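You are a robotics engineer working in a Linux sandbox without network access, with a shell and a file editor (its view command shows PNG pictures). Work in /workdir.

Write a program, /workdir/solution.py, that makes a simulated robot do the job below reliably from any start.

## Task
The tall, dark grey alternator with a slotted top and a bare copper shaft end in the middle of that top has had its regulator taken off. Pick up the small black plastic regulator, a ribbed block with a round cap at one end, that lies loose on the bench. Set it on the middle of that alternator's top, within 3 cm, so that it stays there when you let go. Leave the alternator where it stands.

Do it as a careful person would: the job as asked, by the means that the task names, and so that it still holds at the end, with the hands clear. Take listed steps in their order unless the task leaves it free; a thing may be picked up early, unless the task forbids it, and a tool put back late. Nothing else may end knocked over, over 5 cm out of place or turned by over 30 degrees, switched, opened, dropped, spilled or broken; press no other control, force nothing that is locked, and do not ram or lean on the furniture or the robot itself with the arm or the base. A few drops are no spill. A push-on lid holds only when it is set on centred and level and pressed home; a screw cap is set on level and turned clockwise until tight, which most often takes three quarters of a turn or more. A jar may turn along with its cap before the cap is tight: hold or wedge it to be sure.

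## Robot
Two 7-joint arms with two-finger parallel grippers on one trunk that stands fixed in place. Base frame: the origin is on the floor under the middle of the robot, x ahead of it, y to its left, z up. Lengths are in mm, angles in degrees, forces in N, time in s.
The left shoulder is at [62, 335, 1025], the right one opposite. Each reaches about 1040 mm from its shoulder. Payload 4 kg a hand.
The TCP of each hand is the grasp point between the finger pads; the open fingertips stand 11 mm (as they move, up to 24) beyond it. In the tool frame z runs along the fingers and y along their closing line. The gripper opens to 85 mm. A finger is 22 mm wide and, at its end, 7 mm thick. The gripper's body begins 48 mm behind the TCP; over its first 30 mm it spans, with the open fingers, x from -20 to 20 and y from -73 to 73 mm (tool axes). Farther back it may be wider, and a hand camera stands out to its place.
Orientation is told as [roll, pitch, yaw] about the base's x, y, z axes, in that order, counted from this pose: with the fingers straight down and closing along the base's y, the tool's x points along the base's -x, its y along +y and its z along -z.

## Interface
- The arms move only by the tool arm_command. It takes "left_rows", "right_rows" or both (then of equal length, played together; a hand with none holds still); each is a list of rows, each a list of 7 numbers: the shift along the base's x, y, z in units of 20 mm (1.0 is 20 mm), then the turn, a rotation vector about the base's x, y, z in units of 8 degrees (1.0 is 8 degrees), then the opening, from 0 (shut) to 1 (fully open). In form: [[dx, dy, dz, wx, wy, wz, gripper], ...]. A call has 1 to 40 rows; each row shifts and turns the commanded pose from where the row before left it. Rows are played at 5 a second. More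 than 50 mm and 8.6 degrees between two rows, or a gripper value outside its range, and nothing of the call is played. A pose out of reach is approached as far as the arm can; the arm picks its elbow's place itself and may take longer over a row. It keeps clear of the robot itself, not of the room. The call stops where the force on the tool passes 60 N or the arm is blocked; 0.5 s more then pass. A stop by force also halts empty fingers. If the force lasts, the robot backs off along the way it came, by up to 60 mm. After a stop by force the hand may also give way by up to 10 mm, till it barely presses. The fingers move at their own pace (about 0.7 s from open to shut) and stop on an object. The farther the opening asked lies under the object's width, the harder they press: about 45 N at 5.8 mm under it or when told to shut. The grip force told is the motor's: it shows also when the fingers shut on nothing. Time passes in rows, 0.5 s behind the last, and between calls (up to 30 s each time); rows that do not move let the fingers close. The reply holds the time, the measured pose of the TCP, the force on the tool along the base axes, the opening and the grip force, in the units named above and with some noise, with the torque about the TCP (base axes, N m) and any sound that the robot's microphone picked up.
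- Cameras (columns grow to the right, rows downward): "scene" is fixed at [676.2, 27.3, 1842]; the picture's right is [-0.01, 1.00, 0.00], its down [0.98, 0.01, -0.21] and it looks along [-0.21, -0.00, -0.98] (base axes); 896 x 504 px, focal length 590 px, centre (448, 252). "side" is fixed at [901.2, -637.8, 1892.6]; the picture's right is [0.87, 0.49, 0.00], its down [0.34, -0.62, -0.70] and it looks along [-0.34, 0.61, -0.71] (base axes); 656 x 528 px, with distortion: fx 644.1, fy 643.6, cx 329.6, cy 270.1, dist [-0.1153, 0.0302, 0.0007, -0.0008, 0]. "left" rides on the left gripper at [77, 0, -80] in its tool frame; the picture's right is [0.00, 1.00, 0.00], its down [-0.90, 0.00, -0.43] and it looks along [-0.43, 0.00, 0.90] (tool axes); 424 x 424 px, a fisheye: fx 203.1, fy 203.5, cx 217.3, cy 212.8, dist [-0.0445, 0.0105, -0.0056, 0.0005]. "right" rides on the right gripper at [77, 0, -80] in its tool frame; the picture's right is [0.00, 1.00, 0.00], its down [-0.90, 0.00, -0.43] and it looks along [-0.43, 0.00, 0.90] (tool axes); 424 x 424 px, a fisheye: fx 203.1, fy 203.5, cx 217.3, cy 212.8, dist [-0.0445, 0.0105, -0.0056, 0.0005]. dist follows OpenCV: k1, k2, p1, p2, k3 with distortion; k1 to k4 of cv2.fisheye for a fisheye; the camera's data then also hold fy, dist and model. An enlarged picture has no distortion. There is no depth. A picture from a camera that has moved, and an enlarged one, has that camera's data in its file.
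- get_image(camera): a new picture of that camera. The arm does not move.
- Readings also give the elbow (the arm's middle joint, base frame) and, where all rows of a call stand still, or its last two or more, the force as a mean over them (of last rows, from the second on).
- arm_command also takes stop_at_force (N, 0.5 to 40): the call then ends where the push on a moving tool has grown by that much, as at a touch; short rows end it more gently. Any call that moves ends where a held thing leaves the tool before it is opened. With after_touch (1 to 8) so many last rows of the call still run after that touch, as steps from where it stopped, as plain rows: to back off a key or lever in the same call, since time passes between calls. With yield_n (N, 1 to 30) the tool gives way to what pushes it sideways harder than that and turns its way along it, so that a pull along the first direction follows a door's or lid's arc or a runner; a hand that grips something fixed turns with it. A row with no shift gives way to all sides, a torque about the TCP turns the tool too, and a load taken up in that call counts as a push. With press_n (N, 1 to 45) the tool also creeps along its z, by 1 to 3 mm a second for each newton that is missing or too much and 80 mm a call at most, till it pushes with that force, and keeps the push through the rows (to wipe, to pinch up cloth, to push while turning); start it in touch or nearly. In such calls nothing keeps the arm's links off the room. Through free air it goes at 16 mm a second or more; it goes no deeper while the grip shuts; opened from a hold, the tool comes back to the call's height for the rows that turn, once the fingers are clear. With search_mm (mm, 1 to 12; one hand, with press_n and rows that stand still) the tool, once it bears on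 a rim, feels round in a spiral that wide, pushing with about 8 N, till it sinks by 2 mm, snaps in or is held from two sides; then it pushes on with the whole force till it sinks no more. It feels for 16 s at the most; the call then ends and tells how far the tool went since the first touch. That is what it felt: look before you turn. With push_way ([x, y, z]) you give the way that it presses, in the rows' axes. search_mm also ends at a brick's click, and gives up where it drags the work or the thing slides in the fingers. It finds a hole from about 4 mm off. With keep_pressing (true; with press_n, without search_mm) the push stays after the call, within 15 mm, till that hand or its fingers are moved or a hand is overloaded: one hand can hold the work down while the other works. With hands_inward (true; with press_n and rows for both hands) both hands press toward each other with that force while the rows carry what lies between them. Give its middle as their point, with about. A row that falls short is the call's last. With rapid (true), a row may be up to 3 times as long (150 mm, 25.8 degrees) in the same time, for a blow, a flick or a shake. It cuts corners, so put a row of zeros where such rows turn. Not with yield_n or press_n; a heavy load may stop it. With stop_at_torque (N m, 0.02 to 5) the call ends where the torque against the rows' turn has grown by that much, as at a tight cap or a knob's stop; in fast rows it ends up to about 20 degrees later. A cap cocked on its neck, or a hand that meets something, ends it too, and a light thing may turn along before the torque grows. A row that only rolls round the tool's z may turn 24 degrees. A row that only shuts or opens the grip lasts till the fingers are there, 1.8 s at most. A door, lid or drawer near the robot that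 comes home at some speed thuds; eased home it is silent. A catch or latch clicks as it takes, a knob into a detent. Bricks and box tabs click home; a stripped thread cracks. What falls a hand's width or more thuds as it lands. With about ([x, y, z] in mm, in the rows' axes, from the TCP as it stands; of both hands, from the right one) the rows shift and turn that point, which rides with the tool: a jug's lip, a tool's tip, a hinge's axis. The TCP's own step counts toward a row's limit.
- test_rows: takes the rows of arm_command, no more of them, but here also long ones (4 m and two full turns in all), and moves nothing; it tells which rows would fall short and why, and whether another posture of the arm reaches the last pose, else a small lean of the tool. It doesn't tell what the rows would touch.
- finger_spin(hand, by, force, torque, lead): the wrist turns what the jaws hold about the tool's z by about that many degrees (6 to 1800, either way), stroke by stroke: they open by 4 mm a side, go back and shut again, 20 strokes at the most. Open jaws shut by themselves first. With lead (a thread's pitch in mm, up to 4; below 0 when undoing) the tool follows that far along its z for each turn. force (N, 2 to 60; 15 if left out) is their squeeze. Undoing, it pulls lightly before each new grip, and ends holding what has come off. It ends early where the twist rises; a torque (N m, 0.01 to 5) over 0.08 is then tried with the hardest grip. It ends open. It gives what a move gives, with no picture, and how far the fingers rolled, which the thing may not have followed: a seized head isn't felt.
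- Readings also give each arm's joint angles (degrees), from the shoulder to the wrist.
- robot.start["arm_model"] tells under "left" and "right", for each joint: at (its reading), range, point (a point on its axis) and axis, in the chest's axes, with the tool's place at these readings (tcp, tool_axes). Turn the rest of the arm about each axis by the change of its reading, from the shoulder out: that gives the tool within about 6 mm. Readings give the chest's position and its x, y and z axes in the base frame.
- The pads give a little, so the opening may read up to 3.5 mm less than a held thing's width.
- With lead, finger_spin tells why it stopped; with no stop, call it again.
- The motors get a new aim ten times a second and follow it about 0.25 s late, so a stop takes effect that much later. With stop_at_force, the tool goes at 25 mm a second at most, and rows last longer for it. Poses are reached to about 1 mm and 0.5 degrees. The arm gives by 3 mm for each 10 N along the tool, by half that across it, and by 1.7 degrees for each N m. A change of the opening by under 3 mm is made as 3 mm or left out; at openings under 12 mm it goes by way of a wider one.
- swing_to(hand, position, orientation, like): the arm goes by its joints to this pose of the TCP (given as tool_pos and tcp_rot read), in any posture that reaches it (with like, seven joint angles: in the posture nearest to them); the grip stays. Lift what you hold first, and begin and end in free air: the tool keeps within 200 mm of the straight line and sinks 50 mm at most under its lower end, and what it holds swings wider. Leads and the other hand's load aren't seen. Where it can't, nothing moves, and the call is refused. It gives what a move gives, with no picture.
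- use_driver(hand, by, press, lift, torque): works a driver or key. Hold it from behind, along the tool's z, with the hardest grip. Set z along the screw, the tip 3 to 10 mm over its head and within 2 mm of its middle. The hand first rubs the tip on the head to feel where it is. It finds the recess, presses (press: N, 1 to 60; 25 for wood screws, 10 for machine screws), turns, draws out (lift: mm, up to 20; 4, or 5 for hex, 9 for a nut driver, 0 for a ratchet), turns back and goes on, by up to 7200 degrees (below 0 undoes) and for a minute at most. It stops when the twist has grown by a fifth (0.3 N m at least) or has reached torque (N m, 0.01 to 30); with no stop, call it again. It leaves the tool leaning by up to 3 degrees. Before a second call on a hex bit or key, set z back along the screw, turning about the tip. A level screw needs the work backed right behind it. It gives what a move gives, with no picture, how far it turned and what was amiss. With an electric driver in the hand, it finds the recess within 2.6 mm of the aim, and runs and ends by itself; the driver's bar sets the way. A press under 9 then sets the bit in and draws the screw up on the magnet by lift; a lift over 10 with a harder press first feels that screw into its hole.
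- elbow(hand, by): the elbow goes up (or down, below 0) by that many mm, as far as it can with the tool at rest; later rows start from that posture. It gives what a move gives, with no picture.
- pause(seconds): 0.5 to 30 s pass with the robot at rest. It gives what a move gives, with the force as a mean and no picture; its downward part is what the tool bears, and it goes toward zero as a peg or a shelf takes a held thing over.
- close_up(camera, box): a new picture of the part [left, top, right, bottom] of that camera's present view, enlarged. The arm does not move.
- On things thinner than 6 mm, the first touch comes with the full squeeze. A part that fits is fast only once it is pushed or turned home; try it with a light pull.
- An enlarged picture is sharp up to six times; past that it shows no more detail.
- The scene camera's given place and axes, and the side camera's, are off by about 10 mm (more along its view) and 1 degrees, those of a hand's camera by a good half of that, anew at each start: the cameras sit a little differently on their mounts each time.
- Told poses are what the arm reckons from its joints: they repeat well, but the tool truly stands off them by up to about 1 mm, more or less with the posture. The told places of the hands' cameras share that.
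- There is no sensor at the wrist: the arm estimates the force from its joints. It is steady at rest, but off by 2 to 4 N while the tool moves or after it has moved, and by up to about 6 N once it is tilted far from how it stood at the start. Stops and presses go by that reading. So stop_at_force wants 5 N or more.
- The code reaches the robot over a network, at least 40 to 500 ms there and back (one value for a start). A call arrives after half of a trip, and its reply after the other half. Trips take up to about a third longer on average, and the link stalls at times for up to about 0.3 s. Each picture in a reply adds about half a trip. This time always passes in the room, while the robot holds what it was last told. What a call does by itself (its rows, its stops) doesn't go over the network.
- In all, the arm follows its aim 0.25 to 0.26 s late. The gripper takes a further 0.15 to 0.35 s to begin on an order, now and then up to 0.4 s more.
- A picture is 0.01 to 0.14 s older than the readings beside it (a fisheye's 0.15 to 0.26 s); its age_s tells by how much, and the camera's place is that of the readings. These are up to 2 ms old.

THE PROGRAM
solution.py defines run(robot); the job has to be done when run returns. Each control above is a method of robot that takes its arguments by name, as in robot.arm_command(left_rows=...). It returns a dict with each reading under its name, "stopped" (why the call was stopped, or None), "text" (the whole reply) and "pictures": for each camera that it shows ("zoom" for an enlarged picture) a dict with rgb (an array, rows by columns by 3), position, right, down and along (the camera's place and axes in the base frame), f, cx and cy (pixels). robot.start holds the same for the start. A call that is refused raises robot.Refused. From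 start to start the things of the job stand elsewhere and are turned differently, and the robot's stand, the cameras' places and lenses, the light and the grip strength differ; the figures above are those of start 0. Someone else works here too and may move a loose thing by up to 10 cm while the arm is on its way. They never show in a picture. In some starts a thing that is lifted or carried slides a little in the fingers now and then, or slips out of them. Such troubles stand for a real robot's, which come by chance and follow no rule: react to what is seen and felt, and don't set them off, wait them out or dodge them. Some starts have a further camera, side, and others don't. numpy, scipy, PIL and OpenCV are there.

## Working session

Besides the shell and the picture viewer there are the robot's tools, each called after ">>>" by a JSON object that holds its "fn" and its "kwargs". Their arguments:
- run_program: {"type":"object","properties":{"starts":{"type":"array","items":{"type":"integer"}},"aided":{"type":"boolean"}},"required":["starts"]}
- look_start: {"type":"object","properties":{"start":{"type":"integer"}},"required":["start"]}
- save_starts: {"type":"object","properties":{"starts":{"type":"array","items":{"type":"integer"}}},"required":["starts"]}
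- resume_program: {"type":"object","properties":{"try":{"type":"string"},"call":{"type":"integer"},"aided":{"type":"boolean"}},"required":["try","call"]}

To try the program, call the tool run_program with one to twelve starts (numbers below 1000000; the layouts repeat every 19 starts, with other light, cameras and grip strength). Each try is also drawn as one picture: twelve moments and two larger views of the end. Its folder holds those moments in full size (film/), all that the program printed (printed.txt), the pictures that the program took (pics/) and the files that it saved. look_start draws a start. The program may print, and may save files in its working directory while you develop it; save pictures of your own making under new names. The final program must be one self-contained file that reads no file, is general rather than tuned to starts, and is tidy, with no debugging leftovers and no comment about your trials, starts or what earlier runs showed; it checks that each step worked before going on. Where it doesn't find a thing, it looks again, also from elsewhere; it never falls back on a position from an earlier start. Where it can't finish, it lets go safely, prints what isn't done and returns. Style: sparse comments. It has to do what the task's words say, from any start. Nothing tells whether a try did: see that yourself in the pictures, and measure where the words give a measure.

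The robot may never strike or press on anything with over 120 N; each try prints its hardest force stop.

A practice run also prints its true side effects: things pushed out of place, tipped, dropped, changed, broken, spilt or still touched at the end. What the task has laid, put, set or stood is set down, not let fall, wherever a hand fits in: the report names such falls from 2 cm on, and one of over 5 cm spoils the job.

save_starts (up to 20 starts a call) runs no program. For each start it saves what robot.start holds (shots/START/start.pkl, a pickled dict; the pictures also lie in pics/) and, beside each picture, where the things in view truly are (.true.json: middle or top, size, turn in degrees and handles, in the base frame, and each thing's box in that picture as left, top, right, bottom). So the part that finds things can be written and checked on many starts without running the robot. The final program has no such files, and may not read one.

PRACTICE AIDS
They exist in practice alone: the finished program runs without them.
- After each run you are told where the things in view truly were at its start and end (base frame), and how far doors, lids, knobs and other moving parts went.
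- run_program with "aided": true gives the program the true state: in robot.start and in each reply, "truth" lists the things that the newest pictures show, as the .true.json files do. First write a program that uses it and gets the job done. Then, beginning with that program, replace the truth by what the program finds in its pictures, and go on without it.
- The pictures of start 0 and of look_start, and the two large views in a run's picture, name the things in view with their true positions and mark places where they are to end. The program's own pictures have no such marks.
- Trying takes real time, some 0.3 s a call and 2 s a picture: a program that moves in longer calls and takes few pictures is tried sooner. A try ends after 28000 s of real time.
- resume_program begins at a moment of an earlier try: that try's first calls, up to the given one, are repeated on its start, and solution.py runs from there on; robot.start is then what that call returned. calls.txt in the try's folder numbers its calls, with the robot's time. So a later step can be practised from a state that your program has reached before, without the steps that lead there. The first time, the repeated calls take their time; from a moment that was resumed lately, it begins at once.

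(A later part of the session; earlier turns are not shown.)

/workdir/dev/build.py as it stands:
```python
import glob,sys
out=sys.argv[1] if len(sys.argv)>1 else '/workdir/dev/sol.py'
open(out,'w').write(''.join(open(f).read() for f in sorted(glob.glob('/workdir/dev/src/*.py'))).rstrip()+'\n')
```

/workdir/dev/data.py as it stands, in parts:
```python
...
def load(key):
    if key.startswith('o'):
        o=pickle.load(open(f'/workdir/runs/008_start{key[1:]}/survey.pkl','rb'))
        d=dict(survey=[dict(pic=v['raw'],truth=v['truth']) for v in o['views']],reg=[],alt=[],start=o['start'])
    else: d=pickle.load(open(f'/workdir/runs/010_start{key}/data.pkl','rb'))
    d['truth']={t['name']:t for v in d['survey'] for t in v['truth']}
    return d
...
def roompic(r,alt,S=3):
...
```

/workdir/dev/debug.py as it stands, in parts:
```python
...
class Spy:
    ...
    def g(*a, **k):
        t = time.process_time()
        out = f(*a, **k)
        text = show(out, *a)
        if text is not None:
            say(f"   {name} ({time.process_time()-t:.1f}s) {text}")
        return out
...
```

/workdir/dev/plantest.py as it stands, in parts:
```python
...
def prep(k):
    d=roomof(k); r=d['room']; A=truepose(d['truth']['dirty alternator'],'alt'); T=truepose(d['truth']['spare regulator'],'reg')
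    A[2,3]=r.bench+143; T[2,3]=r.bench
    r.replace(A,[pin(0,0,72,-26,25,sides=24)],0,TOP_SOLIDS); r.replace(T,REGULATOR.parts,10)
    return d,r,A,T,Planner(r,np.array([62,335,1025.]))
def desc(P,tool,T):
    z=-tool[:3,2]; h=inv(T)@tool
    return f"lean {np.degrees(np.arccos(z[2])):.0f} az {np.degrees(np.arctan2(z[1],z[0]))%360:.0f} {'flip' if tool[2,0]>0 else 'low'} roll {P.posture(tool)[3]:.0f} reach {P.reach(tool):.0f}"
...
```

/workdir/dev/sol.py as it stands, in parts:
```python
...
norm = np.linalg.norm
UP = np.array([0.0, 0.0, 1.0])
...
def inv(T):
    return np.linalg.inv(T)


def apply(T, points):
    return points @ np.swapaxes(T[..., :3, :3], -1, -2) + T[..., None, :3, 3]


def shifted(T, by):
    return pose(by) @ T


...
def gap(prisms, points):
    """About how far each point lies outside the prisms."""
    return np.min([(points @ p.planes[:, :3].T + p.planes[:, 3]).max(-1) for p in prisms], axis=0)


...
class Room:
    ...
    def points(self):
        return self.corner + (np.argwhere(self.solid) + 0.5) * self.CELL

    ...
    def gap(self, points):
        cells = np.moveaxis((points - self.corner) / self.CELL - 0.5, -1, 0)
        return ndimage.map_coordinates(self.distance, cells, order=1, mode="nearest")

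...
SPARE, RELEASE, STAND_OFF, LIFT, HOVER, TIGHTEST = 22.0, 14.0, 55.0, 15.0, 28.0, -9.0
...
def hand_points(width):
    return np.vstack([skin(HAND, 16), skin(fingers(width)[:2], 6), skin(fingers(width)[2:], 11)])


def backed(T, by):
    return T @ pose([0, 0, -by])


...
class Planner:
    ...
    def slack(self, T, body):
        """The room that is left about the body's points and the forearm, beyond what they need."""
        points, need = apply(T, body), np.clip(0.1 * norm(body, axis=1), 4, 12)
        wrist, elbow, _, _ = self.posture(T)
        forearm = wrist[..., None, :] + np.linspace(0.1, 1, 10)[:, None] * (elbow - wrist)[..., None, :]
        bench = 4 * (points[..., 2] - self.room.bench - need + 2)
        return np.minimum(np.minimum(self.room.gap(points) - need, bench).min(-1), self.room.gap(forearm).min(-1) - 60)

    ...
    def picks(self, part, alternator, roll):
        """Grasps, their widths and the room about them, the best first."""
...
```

```bash
cd /workdir && cat dev/src/6_planning.py
```

```text
# Planning

# What the fingers can hold, its width, and how far their closing line may be turned and slanted from x.
HOLDS = [(BODY, 42, (40, 4)), (CAP, 29, (50, 22))]
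OUTLINE = Prism(rect(-30, 30, -43, 43), 0, 28)
MARKS = np.array([(x, y, z) for x, y, z in [(5, 0, 23), (5, 10, 23), (8, -8, 19), (8, -21, 19), (24, 9, 2), (7, -42, 15)]
                  for x in (x, -x)], float)
BALANCE = np.array([0.0, -2.0, 0.0])
SEAT = np.array([2.5, 0.0, 0.0])
TOP_SOLIDS = [pin(0, 0, 66, -HEIGHT, -26, sides=24), pin(0, 0, 54, -30, -7, sides=24), pin(*STUD, 4, -8, 9)]
SPARE, RELEASE, STAND_OFF, LIFT, HOVER, TIGHTEST = 22.0, 14.0, 55.0, 15.0, 28.0, -9.0


@functools.cache
def hand_points(width):
    return np.vstack([skin(HAND, 16), skin(fingers(width)[:2], 6), skin(fingers(width)[2:], 11)])


def backed(T, by):
    return T @ pose([0, 0, -by])


def legs(path, step, angle):
    """The poses along a path, no farther apart than that."""
    poses = []
    for A, B in zip(path, path[1:]):
        n = int(max(norm(B[:3, 3] - A[:3, 3]) / step, norm(turn_between(A, B)) / angle)) + 1
        poses.append(between(A, B, np.arange(1, n + 1) / n))
    return np.concatenate(poses)


def in_sight(held, width):
    """How well the camera sees the bright marks of the regulator, held in these ways."""
    eye = CAMERA[:3, 3]
    rays = apply(held, MARKS) - eye
    ways = unit(rays).reshape(-1, 3)
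    free = np.min([prism.hit(eye, ways)[0] for prism in fingers(width) + HAND[:1]], axis=0) > norm(rays, axis=-1).ravel()
    free &= ways @ CAMERA[:3, 2] > 0.72
    facing = -(unit(rays[:, 0]) * held[:, :3, 2]).sum(1)
    return free.reshape(rays.shape[:2]).mean(1) * np.clip(facing / 0.6, 0.3, 1)


def holding(part, hold, choices):
    """Tool poses, widths and merits of grasps: turn, slant, pitch, shift, rise and spin in each row of choices."""
    prism, width, _ = HOLDS[hold]
    angle, slant, pitch, shift, rise, spin = choices.T
    foot, height = prism.corners[prism.corners[:, 2] == 0], prism.corners[:, 2].max()
    extent = polar(1, angle) @ foot.T
    sides = foot[np.stack([extent.argmin(1), extent.argmax(1)], 1)]
    lines = (sides[:, :, None] + np.outer(np.arange(1, height), UP)).reshape(len(choices), -1, 3)
    tools = part @ pose(sides.mean(1) + height / 2 * UP) @ turn("z", angle - 90) @ turn("x", 180 + slant) @ turn("y", pitch)
    tips = np.array([(x, side * (w / 2 + y), fingertip(w)) for x in (-11, 11) for y in (0, 8)
                     for side in (-1, 1) for w in (width, width + SPARE)])
    corners = apply(tools, tips)
    lowest = np.take_along_axis(corners, corners[..., 2:].argmin(1)[:, None], 1)[:, 0] - tools[:, :3, 3]
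    level = unit(np.cross(tools[:, :3, 1], UP))
    upward = np.cross(level, tools[:, :3, 1])
    lift = (apply(part, prism.corners)[:, 2].min() + 3.5 + np.abs(rise) - corners[..., 2].min(1)) / upward[:, 2]
    tools = shifted(tools, level * (shift - (lowest * level).sum(1))[:, None] + upward * lift[:, None]) @ turn("z", spin)

    local, tip = inv(tools) @ part, fingertip(width)
    x, _, z = np.moveaxis(apply(local, lines), -1, 0)
    cover = np.clip(np.minimum(11 - np.abs(x), tip - z) / 5, 0, 1).reshape(len(choices), 2, -1).sum(2).min(1)
    depth = np.where(np.abs(x) < 9, tip - z, 0).reshape(len(choices), 2, -1).max(2).min(1)
    good = (cover >= 4) & (tools[:, 2, 2] < -0.35)
    rest = REGULATOR_SKIN[gap([prism], REGULATOR_SKIN) > 0.5]
    x, y, z = np.moveaxis(apply(local[good], rest), -1, 0)
    good[good] = ~(((np.abs(x) < 12.5) & (z < tip + 2) & (np.abs(y) > width / 2)) | ((z < -38) & (np.abs(x) < 25))).any(1)
    merit = np.minimum(cover, 12) / 2 + np.minimum(depth, 20) / 2 + 8 * (prism is BODY) - np.abs(angle) / 15 - np.abs(slant) / 2
    return tools, width, np.where(good, merit, -np.inf)


class Planner:
    def __init__(self, room, shoulder):
        self.room, self.shoulder = room, shoulder

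    def posture(self, T):
        """With the elbow up: wrist, elbow, the wrist's bend and the last joint's angle."""
        upper, lower = 421.0, 314.0
        wrist = apply(T, WRIST[None])[..., 0, :]
        span, way = norm(wrist - self.shoulder, axis=-1, keepdims=True), unit(wrist - self.shoulder)
        out = (span ** 2 + upper ** 2 - lower ** 2) / (2 * span)
        elbow = self.shoulder + way * out + unit(UP - way * way[..., 2:]) * np.sqrt(np.maximum(upper ** 2 - out ** 2, 0))
        x, y, z = np.einsum("...i,...ij->j...", unit(wrist - elbow), T[..., :3, :3])
        return wrist, elbow, np.degrees(np.arccos(z)), -np.degrees(np.arctan2(y, x))

    def reach(self, T):
        """How far the arm is from its limits; below 0 it is past them."""
        wrist, _, bend, roll = self.posture(T)
        return np.min([724 - norm(wrist - self.shoulder, axis=-1), 113 - bend, bend - 12, 165 - np.abs(roll)], axis=0)

    def slack(self, T, body):
        """The room that is left about the body's points and the forearm, beyond what they need."""
        points, need = apply(T, body), np.clip(0.1 * norm(body, axis=1), 4, 12)
        wrist, elbow, _, _ = self.posture(T)
        forearm = wrist[..., None, :] + np.linspace(0.1, 1, 10)[:, None] * (elbow - wrist)[..., None, :]
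        bench = 4 * (points[..., 2] - self.room.bench - need + 2)
        return np.minimum(np.minimum(self.room.gap(points) - need, bench).min(-1), self.room.gap(forearm).min(-1) - 60)

    def route(self, start, goal, body, part):
        """A short path with room about it, found by nudging two stops on the way. Returns it and its least room."""
        twist = self.posture(goal)[3] - self.posture(start)[3]
        untwisted = goal @ turn("z", -twist)
        angle = abs(twist) + norm(turn_between(start, untwisted))

        def judged(stops):
            stops = np.vstack([np.zeros(4), np.clip(stops, [-300, -300, -300, 0], [300, 300, 300, 100]), [0, 0, 0, 100]])
            stops[:, :3] += np.outer(stops[:, 3] / 100, goal[:3, 3] - start[:3, 3])
            steps = np.vstack([np.linspace(a, b, int(max(norm(b[:3] - a[:3]) / 12, abs(b[3] - a[3]) * angle / 400)) + 2)[1:]
                               for a, b in zip(stops, stops[1:])])
            path = between(start, untwisted, steps[:, 3] / 100) @ turn("z", steps[:, 3] / 100 * twist)
            path[:, :3, 3] = start[:3, 3] + steps[:, :3]
            left = np.minimum(self.slack(path, body), 3 * self.reach(path))
            if part is not None:
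                left = np.minimum(left, gap([OUTLINE], apply(inv(part) @ path, body)).min(-1))
            length = norm(np.diff(stops[:, :3], axis=0), axis=1).sum()
            narrow = np.maximum(12 - left, 0) ** 2 / 8 + np.maximum(30 - left, 0) / 30
            return length / 10 + len(path) / 2 + narrow.sum() + 20 * max(-left.min(), 0), path, left.min()

        firsts = [np.array([[*(-a * start[:3, 2] + b * UP), 0], [*(-a * goal[:3, 2] + b * UP), 100]])
                  for a, b in ((0, 0), (60, 0), (130, 0), (220, 0), (0, 80), (130, 80))]
        (cost, path, left), stops = min(((judged(s), s) for s in firsts), key=lambda j: j[0][0])
        for size in np.repeat(np.geomspace(60, 8, 20), 8):
            trial = stops + rng.normal(0, size, (2, 4)) * (rng.random((2, 4)) < 0.5)
            result = judged(trial)
            if result[0] < cost:
                (cost, path, left), stops = result, trial
        return path, left

    def placing(self, alternator, held, width, tool, inertia=25):
        """The tool pose that sets the held regulator level on the shaft, little turned from this one, and its merit."""
        now = inv(alternator) @ tool @ held
        yaws = np.degrees(np.arctan2(now[1, 0], now[0, 0])) + np.arange(0, 360, 4.0)
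        seated = pose(SEAT) @ turn("z", yaws) @ pose(-BALANCE)
        tools = alternator @ seated @ inv(held)
        stud = polar(*STUD, np.arange(0, 10, 3.0))
        part = gap(REGULATOR.parts, apply(inv(seated), stud)).min(-1) - 4
        jaws = gap(fingers(width) + fingers(width + RELEASE), apply(inv(tools) @ alternator, stud)).min(-1) - 4
        reach = np.min([self.reach(T) for T in (tools, shifted(tools, HOVER * UP), backed(tools, STAND_OFF))], axis=0)
        slack = self.slack(shifted(tools, 10 * UP), hand_points(round(width)))
        merit = (np.minimum(np.minimum(part, jaws), 8) + 4 * np.abs(np.sin(np.radians(yaws))) + np.minimum(reach, 10) / 3
                 - np.abs(self.posture(tools)[3] - self.posture(tool)[3]) / inertia)
        merit[(reach < 0) | (np.minimum(part, jaws) < 2) | (slack < 0)] = -np.inf
        return tools[merit.argmax()], merit.max()

    def open_places(self, start, radius):
        """Places on the bench near the start, those with most room about them first."""
        places = start * [1, 1, 0] + grid(*[np.arange(-radius, radius + 1, 10.0)] * 2, self.room.bench).reshape(-1, 3)
        low, high = (self.room.gap(places + h * UP) for h in (10, 160))
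        merit = np.minimum(np.minimum(low - 50, self.room.inset(places) - 70), 10) + np.minimum(high, 100) / 4
        merit -= norm(places - start, axis=1) / 25 + np.maximum(norm(places - self.shoulder, axis=1) - 720, 0) / 3
        return places[np.argsort(-merit)]

    def free_at(self, tools, width, lift):
        """The least room about the hand at these poses, over them and behind them; none if out of reach."""
        poses = (tools, shifted(tools, lift * UP), backed(tools, STAND_OFF))
        good, slack = np.min([self.reach(T) for T in poses], axis=0) > 0, np.full(len(tools), -np.inf)
        slack[good] = np.min([self.slack(T[good], hand_points(round(width))) for T in poses], axis=0)
        return slack

    def righting(self, place, held, width, count):
        """The tool pose that sets the held regulator on the bench there, as upright as can be, and its merit."""
        tools = leaning(*rng.uniform([90, 0, -180], [270, 88, 180], (count, 3)).T)
        tools = tools[np.argsort(tilt(tools @ held))[:count // 5]]
        points = apply(tools @ held, REGULATOR_SKIN[::6])
        tools[:, :3, 3] = place - np.c_[points.mean(1)[:, :2], points[..., 2].min(1)]
        slack = self.free_at(tools, width + RELEASE, LIFT)
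        merit = np.where(slack > -2, np.minimum(slack, 6) - np.maximum(tilt(tools @ held), 10) / 2, -np.inf)
        return tools[merit.argmax()], merit.max()

    def drawing(self, part, count=3000):
        """A pose of the shut hand on the regulator and a way that draws it into the open, or None."""
        outline = apply(part, REGULATOR_SKIN[::4])
        for place in self.open_places(middle(part), 130)[:300]:
            way = (place - middle(part)) * [1, 1, 0]
            swept = self.room.gap(outline + along(np.zeros(3), way, 8)[:, None])
            if norm(way) > 30 and swept.min() >= min(4, self.room.gap(outline).min()) - 1:
                break
        else:
            return None
        spots = apply(part, np.array([[0, y, 12] for y in range(-26, 36, 6)]))
        drops = [min(prism.hit(apply(inv(part), spot[None] + 60 * UP)[0], -part[2:3, :3])[0][0] for prism in REGULATOR.parts)
                 for spot in spots]
        spots = (spots + np.outer(60 - np.array(drops), UP))[np.isfinite(drops)]
        tools = leaning(*rng.uniform([90, 10, -180], [270, 70, 180], (count, 3)).T)
        tips = apply(tools, np.array([(x, y, fingertip(0)) for x in (-11, 11) for y in (-7, 7)]))
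        touch = spots[rng.integers(len(spots), size=count)]
        tools[:, :3, 3] = touch - tips[np.arange(count), tips[..., 2].argmin(1)]
        slack = np.min([self.free_at(shifted(tools, share * way), 0, 20) for share in (0, 0.33, 0.67, 1)], axis=0)
        merit = np.minimum(slack, 12) + (touch - middle(part)) @ unit(way) / 8 - 8 * np.abs(tools[:, 2, 1]) - 8 * tools[:, 2, 2]
        return (tools[merit.argmax()], way) if slack[merit.argmax()] > -2 else None

    def picks(self, part, alternator, roll):
        """Grasps, their widths and the room about them, the best first."""
        def judged(hold, choices):
            tools, width, merit = holding(part, hold, choices)
            good = np.isfinite(merit) & (self.reach(tools) > 0)
            tools, merit, choices = tools[good], merit[good], choices[good]
            slack = np.minimum(self.free_at(tools, width + SPARE, LIFT),
                               self.slack(backed(tools, STAND_OFF / 2), hand_points(width + SPARE)))
            held = inv(tools) @ part
            # Upright in the hand, the regulator may be reached at a flat angle only with the camera on top.
            too_flat = np.maximum(180 - tilt(held) - np.where(held[:, 0, 2] > 0, 80, 60), 0)
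            merit += (np.minimum(slack, 10) + 2 * np.minimum(slack, 2) + 12 * in_sight(held, width) - too_flat
                      + np.minimum(self.reach(tools), 10) / 4 - 10 * tools[:, 2, 2] - np.abs(self.posture(tools)[3] - roll) / 60)
            return merit, choices, tools, slack

        found, place = [], self.open_places(middle(part), 200)[0]
        for hold, (_, width, limits) in enumerate(HOLDS):
            limits = np.array([*limits, 180, 12, 8])
            for spin in (0, 180):
                choices = np.c_[rng.uniform(-1, 1, (8000, 5)) * limits, np.full(8000, spin)]
                merit, choices, tools, slack = judged(hold, choices)
                for size in (0.15, 0.1, 0.05, 0.03) if len(merit) else ():
                    best = choices[np.argsort(-merit)[:20]]
                    more = np.repeat(best, 20, axis=0)
                    nudges = size * rng.normal(size=(len(more), 5)) * [40, 30, 60, 20, 20]
                    more[:, :5] = np.clip(more[:, :5] + nudges, -limits, limits)
                    merit, choices, tools, slack = judged(hold, np.vstack([best, more]))
                for i in [i for i in np.argsort(-merit) if slack[i] > TIGHTEST][:60:20]:
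                    held = inv(tools[i]) @ part
                    onward = self.placing(alternator, held, width, tools[i])[1]
                    if not np.isfinite(onward):
                        onward = self.righting(place, held, width, 2000)[1] - 30
                    found.append((merit[i] + onward, tools[i], width, slack[i]))
        return [pick[1:] for pick in sorted(found, key=lambda pick: -pick[0]) if np.isfinite(pick[0])]
```

```bash
cd /workdir && cat dev/src/7_job.py; cat dev/debug.py
```

```text
# The arm

def tool_pose(reply, hand):
    T = pose(reply[hand + "_tool_pos"])
    T[:3, :3] = Rotation.from_euler("xyz", reply[hand + "_tcp_rot"], degrees=True).as_matrix()
    return T @ turn("y", 180)


def rows(poses, opening):
    shifts, turns = np.diff(poses[:, :3, 3], axis=0), turn_between(poses[:-1], poses[1:])
    return np.c_[shifts / 20, turns / 8, np.full(len(shifts), opening / OPEN)].tolist()


def near(A, B, distance, angle):
    return norm(A[:3, 3] - B[:3, 3]) < distance and norm(turn_between(A, B)) < angle


class Arm:
    """The left arm and its camera."""

    def __init__(self, robot):
        self.robot, self.opening, self.offset = robot, OPEN, np.eye(4)
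        self.lens = View(robot.start["pictures"]["left"], OPEN)
        self.shoulder = np.add(robot.start["arm_model"]["left"]["point"][1], robot.start["chest position"])
        self.read(robot.start)

    def read(self, reply):
        self.tool, self.width = tool_pose(reply, "left"), reply["left_grip_width"]

    def play(self, path, step, **guard):
        """Follows the path. Returns whether nothing stopped it."""
        poses = legs([self.tool, *path], step, 6)
        for i in range(0, len(poses), 30):
            reply = self.robot.arm_command(left_rows=rows(np.array([self.tool, *poses[i:i + 30]]), self.opening), **guard)
            self.read(reply)
            if reply["stopped"]:
                return False
        return True

    def move(self, path, force=15):
        for way, tolerance in ((path, 1.5), (path[-1:], 3)):
            if not self.play(way, 20, stop_at_force=force):
                raise Trouble("the hand was stopped on its way")
            if near(self.tool, path[-1], tolerance, tolerance / 2):
                return
        raise Trouble("the hand fell short")

    def reaches(self, path):
        poses = np.array([self.tool, *path[::-1][::len(path) // 40 + 1][::-1]])
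        return "short" not in self.robot.test_rows(left_rows=rows(poses, self.opening))["text"]

    def wait(self, count=2):
        self.read(self.robot.arm_command(left_rows=[[0.0] * 6 + [self.opening / OPEN]] * count))

    def jaws(self, opening):
        self.opening = min(opening, OPEN)
        self.wait(6)

    def look(self, held):
        self.wait()
        return View(self.robot.get_image(camera="left")["pictures"]["left"], self.width, held, self.offset)

    def look_at(self, points):
        """An enlarged picture that shows these points, as far as they lie near the camera's axis."""
        self.wait()
        off = self.lens.pixels(apply(inv(self.tool @ CAMERA), points)) - self.lens.centre
        uv = self.lens.centre + unit(off) * np.minimum(norm(off, axis=1, keepdims=True), 155)
        half = max(np.ptp(uv, axis=0).max() / 2 + 6, 36)
        low = np.clip((uv.min(0) + uv.max(0)) / 2, half, len(self.lens.grey) - half) - half
        reply = self.robot.close_up(camera="left", box=[int(x) for x in (*low, *(low + 2 * half))])
        return View(reply["pictures"]["zoom"], self.width, None, self.offset)


# The job

# The camera's place and the tool's azimuth, lean and spin.
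SURVEY = np.array([shifted(leaning(azimuth, lean, spin) @ pose(-CAMERA[:3, 3]), place) for *place, azimuth, lean, spin in [
    (520, -20, 1260, 170, 28, 0), (500, 60, 1240, 185, 33, 0), (520, 160, 1270, 180, 20, 0),
    (530, 260, 1240, 172, 33, 0), (600, 60, 1290, 180, 25, -60), (600, -30, 1290, 160, 25, -100),
    (620, 160, 1320, 180, 12, -140), (650, -40, 1320, 150, 32, -180), (690, 60, 1320, 160, 30, -180),
    (710, 160, 1320, 180, 30, -180), (710, 260, 1320, 200, 28, -200), (610, 260, 1300, 180, 20, -260)]])
SURVEY_SHIFTS = [(0, 0, 0), (0, 20, 0), (0, 60, 10), (-20, -40, 10), (10, 110, 10), (-50, 0, 20), (0, -20, 0), (0, 0, 0)]
PARKED = [330, -330, 1200]


class Job:
    """Part is the regulator's pose where it lies, held its pose in the tool's frame; either may be None."""

    def __init__(self, robot):
        self.arm = Arm(robot)
        self.planner = self.alternator = self.part = self.held = self.spot = None

    def body(self):
        hand = hand_points(round(self.arm.width))
        return hand if self.held is None else np.vstack([hand, apply(self.held, REGULATOR_SKIN[::6])])

    def travel(self, goal):
        path, left = self.planner.route(self.arm.tool, goal, self.body(), self.part)
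        if left < TIGHTEST:
            raise Trouble("there is no free way for the hand")
        self.arm.move(path)

    def withdraw(self):
        """Goes up to the nearest of the survey's poses."""
        rolls = self.planner.posture(SURVEY)[3] - self.planner.posture(self.arm.tool)[3]
        far = np.abs(rolls) + norm(SURVEY[:, :3, 3] - self.arm.tool[:3, 3], axis=1)
        self.travel(SURVEY[np.where(self.planner.reach(SURVEY) > 0, far, np.inf).argmin()])

    def survey(self, shift):
        arm, views = self.arm, []
        if self.planner:
            self.travel(SURVEY[0])
        if self.held is None:
            arm.opening = OPEN
        for stop in shifted(SURVEY, shift):
            if not arm.play([stop], 40):
                raise Trouble("the hand was stopped while looking round")
            views.append(arm.look(self.held))
        arm.offset, points = calibrate(views)
        room = Room(views, points[:, 2])
        self.planner, self.part = Planner(room, arm.shoulder), None
        alternator = find_alternator(room, views, self.alternator)
        if alternator is None:
            raise Trouble("the alternator was not found")
        self.alternator = alternator
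        if self.held is None:
            self.part = find_regulator(room, views)
        room.replace(alternator, [pin(0, 0, 72, -26, 25, sides=24)], 0, TOP_SOLIDS)
        if self.held is None:
            if self.part is None:
                raise Trouble("the regulator was not found")
            room.replace(self.part, REGULATOR.parts, 10)
            if self.spot is None:
                self.spot = middle(self.part)

    def follow(self, spread):
        """Looks for the regulator where it was last. Returns how it has moved."""
        part, score = fit_regulator(self.part, [self.arm.look_at(apply(self.part, OUTLINE.corners))], spread)
        if score < 1:
            self.part = None
            raise Trouble("the regulator is no longer where it was")
        change, self.part = part @ inv(self.part), part
        return change

    def approach(self):
        """Brings the open hand before the regulator. Returns the grasp and the width to be held."""
        arm, planner = self.arm, self.planner
        roll = planner.posture(arm.tool)[3]
        for onward, lean in ((lambda held, width, tool: planner.placing(self.alternator, held, width, tool)[1], 20),
                             (lambda held, width, tool: planner.righting(self.spot, held, width, 1500)[1], 90)):
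            for _, grasp, width in planner.picks(self.part, roll, onward, lean):
                path, left = planner.route(arm.tool, backed(grasp, STAND_OFF), hand_points(width + SPARE), self.part)
                if left > TIGHTEST and arm.reaches([*path, grasp, shifted(grasp, LIFT * UP)]):
                    arm.jaws(width + SPARE)
                    arm.move(path)
                    return grasp, width
        raise Trouble("there is no room to grasp the regulator")

    def pick(self):
        arm = self.arm
        for _ in range(4):
            planned, width = self.approach()
            grasp = self.follow(LYING) @ planned
            if near(grasp, planned, 6, 6):
                break
        else:
            raise Trouble("the regulator does not lie still")
        try:
            arm.move([backed(grasp, STAND_OFF - 10), grasp], 10)
            if not near(self.follow(LYING / 2) @ grasp, grasp, 5, 6):
                raise Trouble("the regulator has moved")
            arm.jaws(0)
            if abs(arm.width - width) > 4:
                raise Trouble("the fingers missed the regulator")
        except Trouble:
            arm.jaws(width + SPARE)
            arm.play([backed(arm.tool, STAND_OFF)], 20, stop_at_force=15)
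            raise
        self.held, self.part = inv(arm.tool) @ self.part, None
        arm.move([shifted(arm.tool, LIFT * UP)])

    def measure(self):
        """Looks how the regulator sits in the fingers, where it may have swung, and where the alternator is."""
        arm = self.arm
        view = arm.look_at(apply(arm.tool @ self.held, OUTLINE.corners))
        swings = pose([0, 0, 12]) @ turn("y", np.array([0, -20, 20, -40, 40])) @ pose([0, 0, -12])
        found = [fit_regulator(view.tool @ swing @ self.held, [view], LOOSE) for swing in swings]
        part, score = found[np.argmax([score + 0.1 * (i == 0) for i, (_, score) in enumerate(found)])]
        if score < 1:
            raise Trouble("the regulator is not seen in the fingers")
        self.held = inv(view.tool) @ part
        view = arm.look_at(apply(self.alternator, polar(55, np.arange(0, 360, 30), -15)))
        view.hide(view.tool @ self.held, REGULATOR.parts)
        if ALTERNATOR.edges(self.alternator, view)[2].sum() > 80:
            alternator, score = ALTERNATOR.search(self.alternator, [view], STANDING)
            if score < 0.2:
                raise Trouble("the alternator is no longer where it was")
            self.alternator = alternator

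    def seat(self, inertia):
        """The tool pose at which the regulator sits on the shaft, or None."""
        tool, merit = self.planner.placing(self.alternator, self.held, self.arm.width, self.arm.tool, inertia)
        return tool if np.isfinite(merit) else None

    def balanced(self):
        part = inv(self.alternator) @ self.arm.tool @ self.held
        off = apply(part, BALANCE[None])[0] - SEAT
        return norm(off[:2]) < 3 and abs(off[2]) < 5 and tilt(part) < 10

    def release(self):
        arm = self.arm
        self.part, self.held = arm.tool @ self.held, None
        arm.jaws(arm.width + RELEASE)
        arm.move([backed(arm.tool, STAND_OFF)])

    def place(self):
        """Lowers the regulator till it touches the shaft, and lets go once it is seen in balance there."""
        arm, seat = self.arm, self.seat(25)
        for _ in range(8):
            if seat is None:
                self.put_down()
                raise Trouble("the regulator had to be set down for a new grasp")
            hover, touching = shifted(seat, HOVER * UP), False
            if near(arm.tool, hover, 18, 15):
                arm.move([shifted(seat, 12 * UP)], 8)
                touching = not arm.play([shifted(seat, -8 * UP)], 2, stop_at_force=5)
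            else:
                self.travel(hover)
            self.measure()
            if touching and self.balanced():
                return self.release()
            if arm.tool[2, 3] < hover[2, 3] - 10:
                arm.move([shifted(arm.tool, (hover[2, 3] - arm.tool[2, 3]) * UP)])
            seat = self.seat(5)
        raise Trouble("the regulator did not come to rest on the shaft")

    def put_down(self):
        tool, merit = self.planner.righting(self.spot, self.held, self.arm.width, 12000)
        if not np.isfinite(merit):
            raise Trouble("there is no room to set the regulator down")
        self.travel(shifted(tool, LIFT * UP))
        self.arm.play([shifted(tool, -2 * UP)], 2, stop_at_force=5)
        self.release()

    def off_middle(self):
        part = inv(self.alternator) @ self.part
        return norm(middle(part)[:2]) if abs(middle(part)[2] - 10) < 15 and tilt(part) < 40 else np.inf

    def check(self):
        self.follow(LOOSE)
        self.withdraw()
        self.follow(LOOSE)
        if self.off_middle() > 22:
            raise Trouble("the regulator lies off the middle")

    def feel(self):
        """Notes whether the regulator has left the fingers."""
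        if self.held is not None:
            self.arm.wait(5)
            if self.arm.width < 8:
                self.held = None


def run(robot):
    right = tool_pose(robot.start, "right")
    robot.arm_command(right_rows=rows(shifted(right, np.linspace(0, PARKED - right[:3, 3], 12)), OPEN))
    job = Job(robot)
    for shift in SURVEY_SHIFTS:
        try:
            job.survey(shift)
            if job.held is None and job.off_middle() > 22:
                job.pick()
            if job.held is not None:
                job.place()
            job.check()
            print(f"Done: the regulator rests on the alternator, {job.off_middle():.0f} mm from the middle.")
            return
        except (Trouble, robot.Refused) as trouble:
            print(f"Not yet: {trouble}.")
            job.feel()
    if job.held is not None:
        job.put_down()
    print("Not done: the regulator is not known to rest on the middle of the alternator.")


# ---- development hooks ----
import pickle, time, traceback
np.set_printoptions(precision=1, suppress=True, linewidth=200)
LOG = {}
def say(*a):
    print(*a, file=LOG['f'], flush=True)
def brief(T):
    return f"{T[:3,3]} rpy {Rotation.from_matrix(T[:3,:3]).as_euler('xyz', degrees=True)}"
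def leanof(T):
    z = -T[:3, 2]
    return f"{T[:3,3]} lean {np.degrees(np.arccos(z[2])):.0f} az {np.degrees(np.arctan2(z[1],z[0]))%360:.0f} {'flip' if T[2,0]>0 else 'low'}"
class Spy:
    def __init__(s, robot):
        s.robot, s.start, s.Refused, s.data = robot, robot.start, robot.Refused, []
        s.truth = {t['name']: t for t in robot.start.get('truth', [])}
    def __getattr__(s, name):
        def call(**k):
            r = getattr(s.robot, name)(**k)
            s.data.append((name, k, r))
            tr = {t['name']: t for t in r.get('truth', [])}
            s.truth.update(tr)
            reg = tr.get('spare regulator')
            reg = f" | reg {reg['centre']} yaw {reg['yaw']} tilt {reg['tilt']}" if reg else ''
            n = len(s.data)
            if name == 'arm_command' and 'left_rows' in k:
                rows_ = np.array(k['left_rows'])
                if np.abs(rows_[:, :6]).max() > 0 or len(rows_) > 2:
                    say(f"#{n} {r['clock']}s {len(rows_)}rows g{k.get('stop_at_force')} {leanof(tool_pose(r,'left'))} q7 {r['left_joint angles'][6]} F{r['left_ft_force']} w{r['left_grip_width']}{reg}", (r['stopped'] or '')[:150], 'REACH' if 'reach' in r['text'] else '', [l for l in r['text'].split('\n') if 'sound' in l or 'hear' in l] or '')
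            elif name == 'test_rows':
                say(f"#{n} test", r['text'][:200])
            elif name == 'close_up':
                say(f"#{n} zoom{reg}")
            return r
        return call
def traced(owner, name, show):
    space = globals() if owner is None else None
    f = space[name] if space else getattr(owner, name)
    def g(*a, **k):
        t = time.process_time()
        out = f(*a, **k)
        text = show(out, *a)
        if text is not None:
            say(f"   {name} ({time.process_time()-t:.1f}s) {text}")
        return out
    space.__setitem__(name, g) if space else setattr(owner, name, g)
def _search(o, m, T, views, spread):
    if views[0].bend is not None or m is not ALTERNATOR: return None
    LOG['looks'].append((len(LOG['spy'].data), False, T, o, views[0].width, inv(views[0].told) @ views[0].pose))
    return f"alt score {o[1]:.2f} {brief(o[0])}"
traced(Model, 'search', _search)
def _fit(o, T, views, spread):
    if views[0].bend is not None: return None
    n = len(LOG['spy'].data); L = LOG['looks']
    if L and L[-1][0] == n:
        if L[-1][3][1] + 0.1 > o[1]: return None
        L.pop()
    L.append((n, True, T, o, views[0].width, inv(views[0].told) @ views[0].pose))
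    t = LOG['spy'].truth.get('spare regulator', dict(centre=0, tilt=0, yaw=0))
    return f"#{n} score {o[1]:.2f} err {middle(o[0]) - t['centre']} tilt {tilt(o[0]):.0f}/{t['tilt']} yaw {np.degrees(np.arctan2(o[0][1,0],o[0][0,0])):.0f}/{t['yaw']}"
traced(None, 'fit_regulator', _fit)
traced(None, 'calibrate', lambda o, v: brief(o[0]))
traced(None, 'find_alternator', lambda o, r, v, l: f"bench {r.bench:.1f} " + ('none' if o is None else brief(o)) + f" true {LOG['spy'].truth.get('dirty alternator', {}).get('centre')}")
traced(None, 'find_regulator', lambda o, *a: ('none' if o is None else f"{middle(o)} tilt {tilt(o):.0f}") + f" true {[LOG['spy'].truth.get('spare regulator', {}).get(k) for k in ('centre', 'yaw', 'tilt')]}")
traced(Planner, 'picks', lambda o, P, *a: ''.join(f"\n      m{p[0]:.0f} w{p[2]} {leanof(p[1])} roll {P.posture(p[1])[3]:.0f} slack {P.slack(p[1], hand_points(p[2]+SPARE)):.1f}" for p in o))
traced(Planner, 'route', lambda o, *a: f"{len(o[0])} poses left {o[1]:.1f}")
traced(Job, 'seat', lambda o, *a: 'none' if o is None else leanof(o))
traced(Job, 'balanced', lambda o, *a: str(o))
_run = run
SURVEY_SHIFTS = SURVEY_SHIFTS[:4]
def run(robot):
    global print
    print = lambda *a, _p=print, **k: (_p(*a, **k), k or say('>>', *a))[0]
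    LOG.update(f=open('log.txt', 'w'), spy=Spy(robot), looks=[])
    try:
        _run(LOG['spy'])
    finally:
        pickle.dump(dict(start=robot.start, calls=LOG['spy'].data, looks=LOG['looks']), open('data.pkl', 'wb'))
```

```bash
cd /workdir && cat /tmp/t.py; cat dev/plantest.py; cat dev/data.py; ls; ls shots/14 shots/14/pics
```

```text
import sys; sys.path.insert(0,'/workdir/dev')
from plantest import *
s=surveys('013_start8')[0](1); r=s['room']; A=truepose(s['truth']['dirty alternator'],'alt'); T=find_regulator(r,s['views'])
r.replace(A,[pin(0,0,72,-26,25,sides=24)],0,TOP_SOLIDS); r.replace(T,REGULATOR.parts,10); P=Planner(r,np.array([62,335,1025.]))
cases=[(P,A,T)]
for k in ('o14','o18'):
    d,r,A,T,P=prep(k); cases.append((P,A,T))
ims=[]
for P,A,T in cases:
    o=apply(T,REGULATOR_SKIN[::4]); print(P.room.gap(o).min(), (P.open_places(middle(T),130)[:300:40]-A[:3,3])[:,:2].round().tolist())
    for place in P.open_places(middle(T),130)[:300:40]:
        way=(place-middle(T))*[1,1,0]; g=P.room.gap(o+along(np.zeros(3),way,8)[:,None]); print('  ',way.round(),g.min(1).round())
    D=P.drawing(T); print('   draw',D and (D[0][:3,3]-middle(T),desc(P,D[0],T),D[1],P.free_at(D[0][None],0,20)))
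    r=P.room; S=5; x0,y0=((A[:2,3]+[-140,-60]-r.corner[:2])/4).astype(int)
    m=r.solid[x0:x0+100,y0:y0+100,:10]; im=cv2.resize(col((m*(5+4*np.arange(1,11))).max(2),50),None,fx=S,fy=S,interpolation=0)
    for p in o: cv2.circle(im,(int(((p[1]-r.corner[1])/4-y0)*S),int(((p[0]-r.corner[0])/4-x0)*S)),1,(255,255,255),-1)
    ims.append(im)
cv2.imwrite('pics/a.png',np.hstack(ims))
import sys; sys.path.insert(0,'/workdir/dev')
from data import *
def prep(k):
    d=roomof(k); r=d['room']; A=truepose(d['truth']['dirty alternator'],'alt'); T=truepose(d['truth']['spare regulator'],'reg')
    A[2,3]=r.bench+143; T[2,3]=r.bench
    r.replace(A,[pin(0,0,72,-26,25,sides=24)],0,TOP_SOLIDS); r.replace(T,REGULATOR.parts,10)
    return d,r,A,T,Planner(r,np.array([62,335,1025.]))
def desc(P,tool,T):
    z=-tool[:3,2]; h=inv(T)@tool
    return f"lean {np.degrees(np.arccos(z[2])):.0f} az {np.degrees(np.arctan2(z[1],z[0]))%360:.0f} {'flip' if tool[2,0]>0 else 'low'} roll {P.posture(tool)[3]:.0f} reach {P.reach(tool):.0f}"
if __name__=='__main__':
  for k in KEYS:
    d,r,A,T,P=prep(k); t=time.time(); pk=P.picks(T,A,-90); print(k,T[:2,3],len(pk),round(time.time()-t,1),len(hand_points(42.)))
    for tool,w in pk[:2]:
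        held=inv(tool)@T; pl,m=P.placing(A,held,w,P.posture(tool)[3]); t=time.time()
        body=np.vstack([hand_points(w),apply(held,REGULATOR_SKIN[::6])])
        path,left=P.route(shifted(tool,LIFT*UP),shifted(pl,HOVER*UP),body)
        print('   ',w,desc(P,tool,T),'slack',P.slack(tool,hand_points(w+SPARE)).round(1),'| place',desc(P,pl,T),round(m,1),'| route',round(left,1),[(p[:3,3]-tool[:3,3]).round().astype(int).tolist() for p in path[1:]],round(time.time()-t,1))
import pickle,sys,time,os
sys.path.insert(0,'/workdir/dev')
import subprocess; subprocess.run([sys.executable,'/workdir/dev/build.py'])
from sol import *
np.set_printoptions(precision=2,suppress=True,linewidth=170)
def load(key):
    if key.startswith('o'):
        o=pickle.load(open(f'/workdir/runs/008_start{key[1:]}/survey.pkl','rb'))
        d=dict(survey=[dict(pic=v['raw'],truth=v['truth']) for v in o['views']],reg=[],alt=[],start=o['start'])
    else: d=pickle.load(open(f'/workdir/runs/010_start{key}/data.pkl','rb'))
    d['truth']={t['name']:t for v in d['survey'] for t in v['truth']}
    return d
def calibrated(key):
    d=load(key); views=[View(v['pic'],85) for v in d['survey']]
    f=f'/workdir/dev/cal_{key}.pkl'
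    if not os.path.exists(f):
        t=time.time(); m,pts=calibrate(views); print('cal',time.time()-t)
        pickle.dump((m,pts,[inv(v.told)@v.pose for v in views]),open(f,'wb'))
    m,pts,offs=pickle.load(open(f,'rb'))
    for v,o in zip(views,offs): v.mount(o)
    d.update(views=views,mount=m,points=pts)
    return d
KEYS=['0','1','7','o0','o8','o14','o18']
def roomof(key,fresh=False):
    d=calibrated(key); f=f'/workdir/dev/room_{key}.pkl'
    if fresh or not os.path.exists(f):
        t=time.time(); r=Room(d['views'],d['points'][:,2]); print(key,'room',round(time.time()-t),r.bench)
        pickle.dump(r,open(f,'wb'))
    d['room']=pickle.load(open(f,'rb')); return d
def truepose(t,kind):
    c=np.array(t['centre'],float)
    if kind=='reg': return pose(c-[0,0,14],[0,0,t['yaw']])
    return pose([c[0],c[1],1023],[0,0,t['yaw']+90])
def draw(model,T,v,size=600,half=None):
    k=size/v.grey.shape[1]; o=np.zeros(2)
    im=(255*(v.rgb[...,::-1]/255)**0.6).astype('u1')
    if half:
        h=half*v.scale(T[:3,3]); o=v.project(T[:3,3])-h; k=size/(2*h)
    im=cv2.warpAffine(im,np.array([[k,0,-o[0]*k],[0,k,-o[1]*k]]),(size,size),flags=cv2.INTER_CUBIC)
    p,a,s=model.edges(T,v)
    for (u,w),ss in zip((v.project(apply(T,p))-o)*k,s): cv2.circle(im,(int(u*8),int(w*8)),8,(0,255,0) if ss else (255,128,0),-1,shift=3)
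    return im
def col(z,top=280):
    c=cv2.applyColorMap(np.clip(z/top*255,0,255).astype('u1'),cv2.COLORMAP_TURBO); c[z<=0]=0; return c
def roompic(r,alt,S=3):
    x0,y0=((alt[:2]+[-140,-160]-r.corner[:2])/4).astype(int); W,H=170,100
    o=r.corner+np.array([x0,y0,0])*4
    def show(m,marks):
        im=cv2.resize(col(m),None,fx=S,fy=S,interpolation=0)
        for a,b,rr in marks: cv2.circle(im,(int(b/4*S),int(a/4*S)),int(rr/4*S),(255,255,255),1)
        return im
    sub=r.solid[x0:x0+H,y0:y0+W]; zz=5+4*np.arange(1,81)
    a=alt-o; mk=[(a[0],a[1],68),(a[0]+112,a[1]+221,12)]
    out=[show((sub*zz).max(2),mk),show((sub*zz)[:,:,:25].max(2),mk)]
    for y in (150,221):
        j=int((a[1]+y)/4); m=np.pad((sub[:,j-1:j+2].any(1)*zz).T[::-1],((20,0),(0,0))); xr=a[0]+112+(221-y)*.268
        out.append(show(m,[(400-(1070-o[2]),xr,12 if y>200 else 32)]))
    return np.hstack(out)
def surveys(run):
    """every survey of a debug run, calibrated, with its room"""
    f=f'/workdir/dev/sv_{run}.pkl'
    d=pickle.load(open(f'/workdir/runs/{run}/data.pkl','rb'))
    raw=[(n,r) for n,(name,k,r) in enumerate(d['calls']) if name=='get_image']
    cache=pickle.load(open(f,'rb')) if os.path.exists(f) else {}
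    def get(i):
        part=raw[12*i:12*i+12]
        views=[View(r['pictures']['left'],d['calls'][n-1][2]['left_grip_width']) for n,r in part]
        if i not in cache:
            m,pts=calibrate(views); r=Room(views,pts[:,2]); r.distance=None; r.solid=np.packbits(r.solid)
            cache[i]=([inv(v.told)@v.pose for v in views],r); pickle.dump(cache,open(f,'wb'))
        offs,r0=cache[i]
        import copy; r=copy.copy(r0); r.solid=np.unpackbits(r0.solid).astype(bool).reshape(190,290,80); r.update()
        for v,o in zip(views,offs): v.mount(o)
        return dict(views=views,room=r,truth={t['name']:t for n,x in part for t in x.get('truth',[])})
    return get,len(raw)//12
dev
pics
runs
shots
solution.py
start0
shots/14:
pics
start.pkl

shots/14/pics:
000_left.json
000_left.png
000_left.true.json
000_right.json
000_right.png
000_right.true.json
000_scene.json
000_scene.png
000_scene.true.json
000_side.json
000_side.png
000_side.true.json
```

>>> {"fn": "look_start", "kwargs": {"start": 14}}

```text
clock: 0.0
left_tool_pos: [347.4, 143.6, 1214.3]
left_tcp_rot: [-0.2, 0.0, -0.2]
left_ft_force: [0.0, 0.0, 0.0]
left_moment: [0.0, 0.0, 0.0]
left_grip_width: 85.2
left_grasp_force: 0.2
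left_joint angles: [29.1, 5.3, -4.1, 70.0, 0.2, 104.6, 147.1]
left_elbow: [95.9, 315.9, 1443.9]
right_tool_pos: [347.7, -144.1, 1183.1]
right_tcp_rot: [0.0, 0.0, 0.0]
right_ft_force: [0.0, 0.0, 0.0]
right_moment: [0.0, 0.0, 0.0]
right_grip_width: 85.2
right_grasp_force: 0.0
right_joint angles: [32.3, 4.4, -0.5, 76.8, 0.0, 98.8, 147.2]
right_elbow: [90.0, -316.9, 1444.1]
chest position: [0.1, -0.0, 1025.0]
chest axes: [[1.0, -0.0002, 0.0], [0.0002, 1.0, 0.0], [0.0, 0.0, 1.0]]
pictures: runs/016_start14/pics/000_scene.png, runs/016_start14/pics/000_right.png, runs/016_start14/pics/000_left.png, runs/016_start14/pics/000_side.png
```

View /workdir/runs/016_start14/pics/000_scene.png

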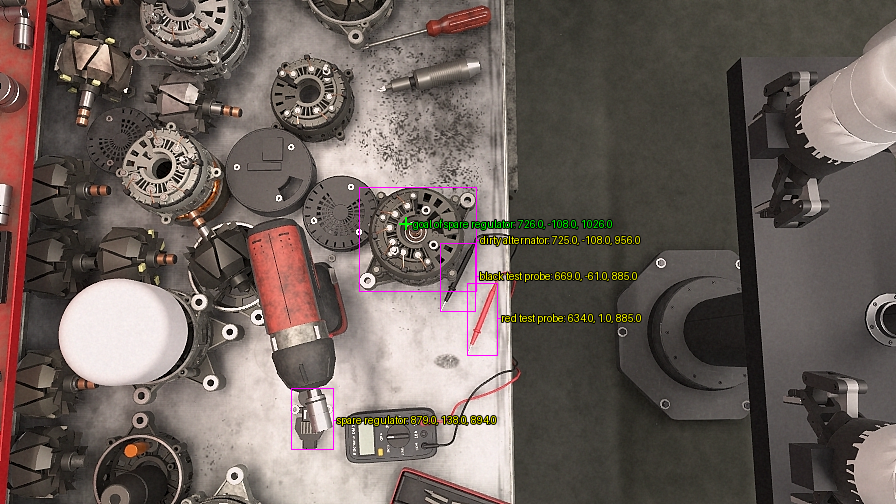

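```bash
cd /workdir && python3 - <<'E'
import json
d=json.load(open('shots/14/pics/000_scene.true.json'))
for t in (d if isinstance(d,list) else d['things']): print({k:v for k,v in t.items() if k!='box'})
E
ls runs; ls runs/008_start14 runs/008_start14/pics | head -40
```

```text
{'name': 'spare regulator', 'centre': [879.0, 138.0, 894.0], 'size': [61.0, 87.0, 28.0], 'yaw': 180.0, 'tilt': 0, 'foot_top_z': [880.0, 908.0]}
{'name': 'dirty alternator', 'centre': [725.0, -108.0, 956.0], 'size': [137.0, 183.0, 152.0], 'yaw': -78.0, 'tilt': 0, 'foot_top_z': [880.0, 1032.0]}
{'name': 'red test probe', 'centre': [634.0, 1.0, 885.0], 'size': [13.0, 13.0, 112.0], 'yaw': -22.0, 'tilt': 92, 'foot_top_z': [875.0, 896.0]}
{'name': 'black test probe', 'centre': [669.0, -61.0, 885.0], 'size': [13.0, 13.0, 112.0], 'yaw': -26.0, 'tilt': 92, 'foot_top_z': [875.0, 896.0]}
002_start0
003_start0
004_start0
005_start0
006_start0
007_start1
007_start7
007_start8
007_start9
008_start0
008_start14
008_start18
008_start8
009_start20
009_start26
009_start27
009_start28
009_start34
009_start35
009_start39
009_start45
009_start46
009_start47
009_start53
009_start54
010_start0
010_start1
010_start7
011_start7
012_start14
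013_start1
013_start8
014_start8
015_start10
015_start11
015_start2
015_start3
015_start4
015_start5
015_start6
015_start9
016_start14
runs/008_start14:
calls.txt
film
film.png
pics
printed.txt
solution.py
survey.pkl

runs/008_start14/pics:
000_left.json
000_left.png
000_right.json
000_right.png
000_scene.json
000_scene.png
000_side.json
000_side.png
003_left.json
003_left.png
005_zoom.json
005_zoom.png
007_left.json
007_left.png
008_zoom.json
008_zoom.png
011_left.json
011_left.png
012_zoom.json
012_zoom.png
014_left.json
014_left.png
015_zoom.json
015_zoom.png
018_left.json
018_left.png
019_zoom.json
019_zoom.png
021_left.json
021_left.png
```

```bash
cd /workdir && cat > /tmp/t2.py <<'E'
import sys; sys.path.insert(0,'/workdir/dev')
from plantest import *
import sol
d,r,A,T,P=prep('o14')
print(A[:3,3],T[:3,3],hasattr(r,'rim'))
t=time.time(); pk=P.picks(T,A,-90); print(len(pk),time.time()-t)
pts=r.points()
for tool,w,s in pk:
    print(w,desc(P,tool,T),'slack',round(s,1),'rel',tool[:3,3]-T[:3,3], 'y',(inv(T)@tool)[:3,1])
    for nm,TT in (('at',tool),('lift',shifted(tool,LIFT*UP)),('back',backed(tool,STAND_OFF))):
        body=hand_points(w+SPARE); p=apply(TT,body); need=np.clip(0.1*norm(body,axis=1),4,12); g=r.gap(p)-need
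        i=np.argsort(g)[:200:50]
        print('    ',nm,P.slack(TT,body).round(1),[(round(g[k],0),body[k].round().tolist(),(p[k]-T[:3,3]).round().tolist()) for k in i[:2]])
im=roompic(r,A[:3,3],S=3); cv2.imwrite('pics/a.png',np.vstack([im[:,:im.shape[1]//2],im[:,im.shape[1]//2:]]))
v=d['views']; 
ims=[cv2.resize(v[i].rgb[...,::-1].astype('u1'),None,fx=1.5,fy=1.5) for i in (3,9,10)]
cv2.imwrite('pics/b.png',np.hstack(ims))
E
python3 /tmp/t2.py
```

```text
[ 725.  -108.  1024.9] [879.  138.  881.9] True
4 1.1116068363189697
29 lean 52 az 119 flip roll 80 reach 19 slack -6.7 rel [  0.46 -28.41  32.11] y [0.87 0.5  0.03]
     at -5.4 [(np.float64(-5.0), [-0.0, -40.0, -239.0], [-55.0, 157.0, 178.0]), (np.float64(11.0), [66.0, 16.0, -143.0], [-46.0, 29.0, 172.0])]
     lift -5.9 [(np.float64(-6.0), [73.0, 17.0, -116.0], [-34.0, 6.0, 176.0]), (np.float64(14.0), [43.0, 17.0, -115.0], [-44.0, 20.0, 152.0])]
     back -6.7 [(np.float64(-7.0), [98.0, 17.0, -76.0], [-32.0, 3.0, 190.0]), (np.float64(20.0), [-11.0, 34.0, 21.0], [-45.0, -16.0, 45.0])]
29 lean 44 az 128 low roll -99 reach 33 slack -6.5 rel [ -4.52 -26.96  33.38] y [-0.87 -0.47  0.16]
     at -6.0 [(np.float64(-6.0), [73.0, -17.0, -76.0], [-70.0, 57.0, 36.0]), (np.float64(14.0), [20.0, -40.0, -54.0], [-67.0, -2.0, 52.0])]
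     lift -6.5 [(np.float64(-6.0), [-53.0, -18.0, -119.0], [-58.0, -6.0, 167.0]), (np.float64(18.0), [-53.0, -18.0, -81.0], [-42.0, -27.0, 139.0])]
     back -2.6 [(np.float64(-3.0), [-53.0, -6.0, -81.0], [-55.0, 9.0, 166.0]), (np.float64(22.0), [-28.0, -6.0, -81.0], [-61.0, 26.0, 149.0])]
29 lean 45 az 128 low roll -99 reach 35 slack -8.0 rel [ -3.59 -28.04  31.82] y [-0.87 -0.48  0.16]
     at -8.0 [(np.float64(-8.0), [73.0, -17.0, -76.0], [-69.0, 56.0, 33.0]), (np.float64(14.0), [58.0, 47.0, -168.0], [-50.0, 127.0, 118.0])]
     lift -6.0 [(np.float64(-6.0), [-53.0, -18.0, -119.0], [-58.0, -6.0, 165.0]), (np.float64(18.0), [-40.0, 0.0, -157.0], [-62.0, 32.0, 186.0])]
     back -1.9 [(np.float64(-2.0), [-53.0, -6.0, -81.0], [-55.0, 9.0, 164.0]), (np.float64(22.0), [-40.0, -18.0, -106.0], [-79.0, 26.0, 171.0])]
29 lean 43 az 128 low roll -103 reach 26 slack -8.8 rel [ -3.03 -29.06  32.72] y [-0.87 -0.47  0.15]
     at -7.8 [(np.float64(-8.0), [88.0, -17.0, -76.0], [-73.0, 66.0, 28.0]), (np.float64(16.0), [14.0, -41.0, -32.0], [-56.0, -21.0, 41.0])]
     lift -8.8 [(np.float64(-9.0), [-53.0, -18.0, -119.0], [-54.0, -11.0, 168.0]), (np.float64(19.0), [58.0, 47.0, -168.0], [-47.0, 124.0, 140.0])]
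     back -4.7 [(np.float64(-5.0), [-53.0, -6.0, -81.0], [-51.0, 4.0, 167.0]), (np.float64(21.0), [11.0, -30.0, 21.0], [-46.0, -17.0, 46.0])]
```

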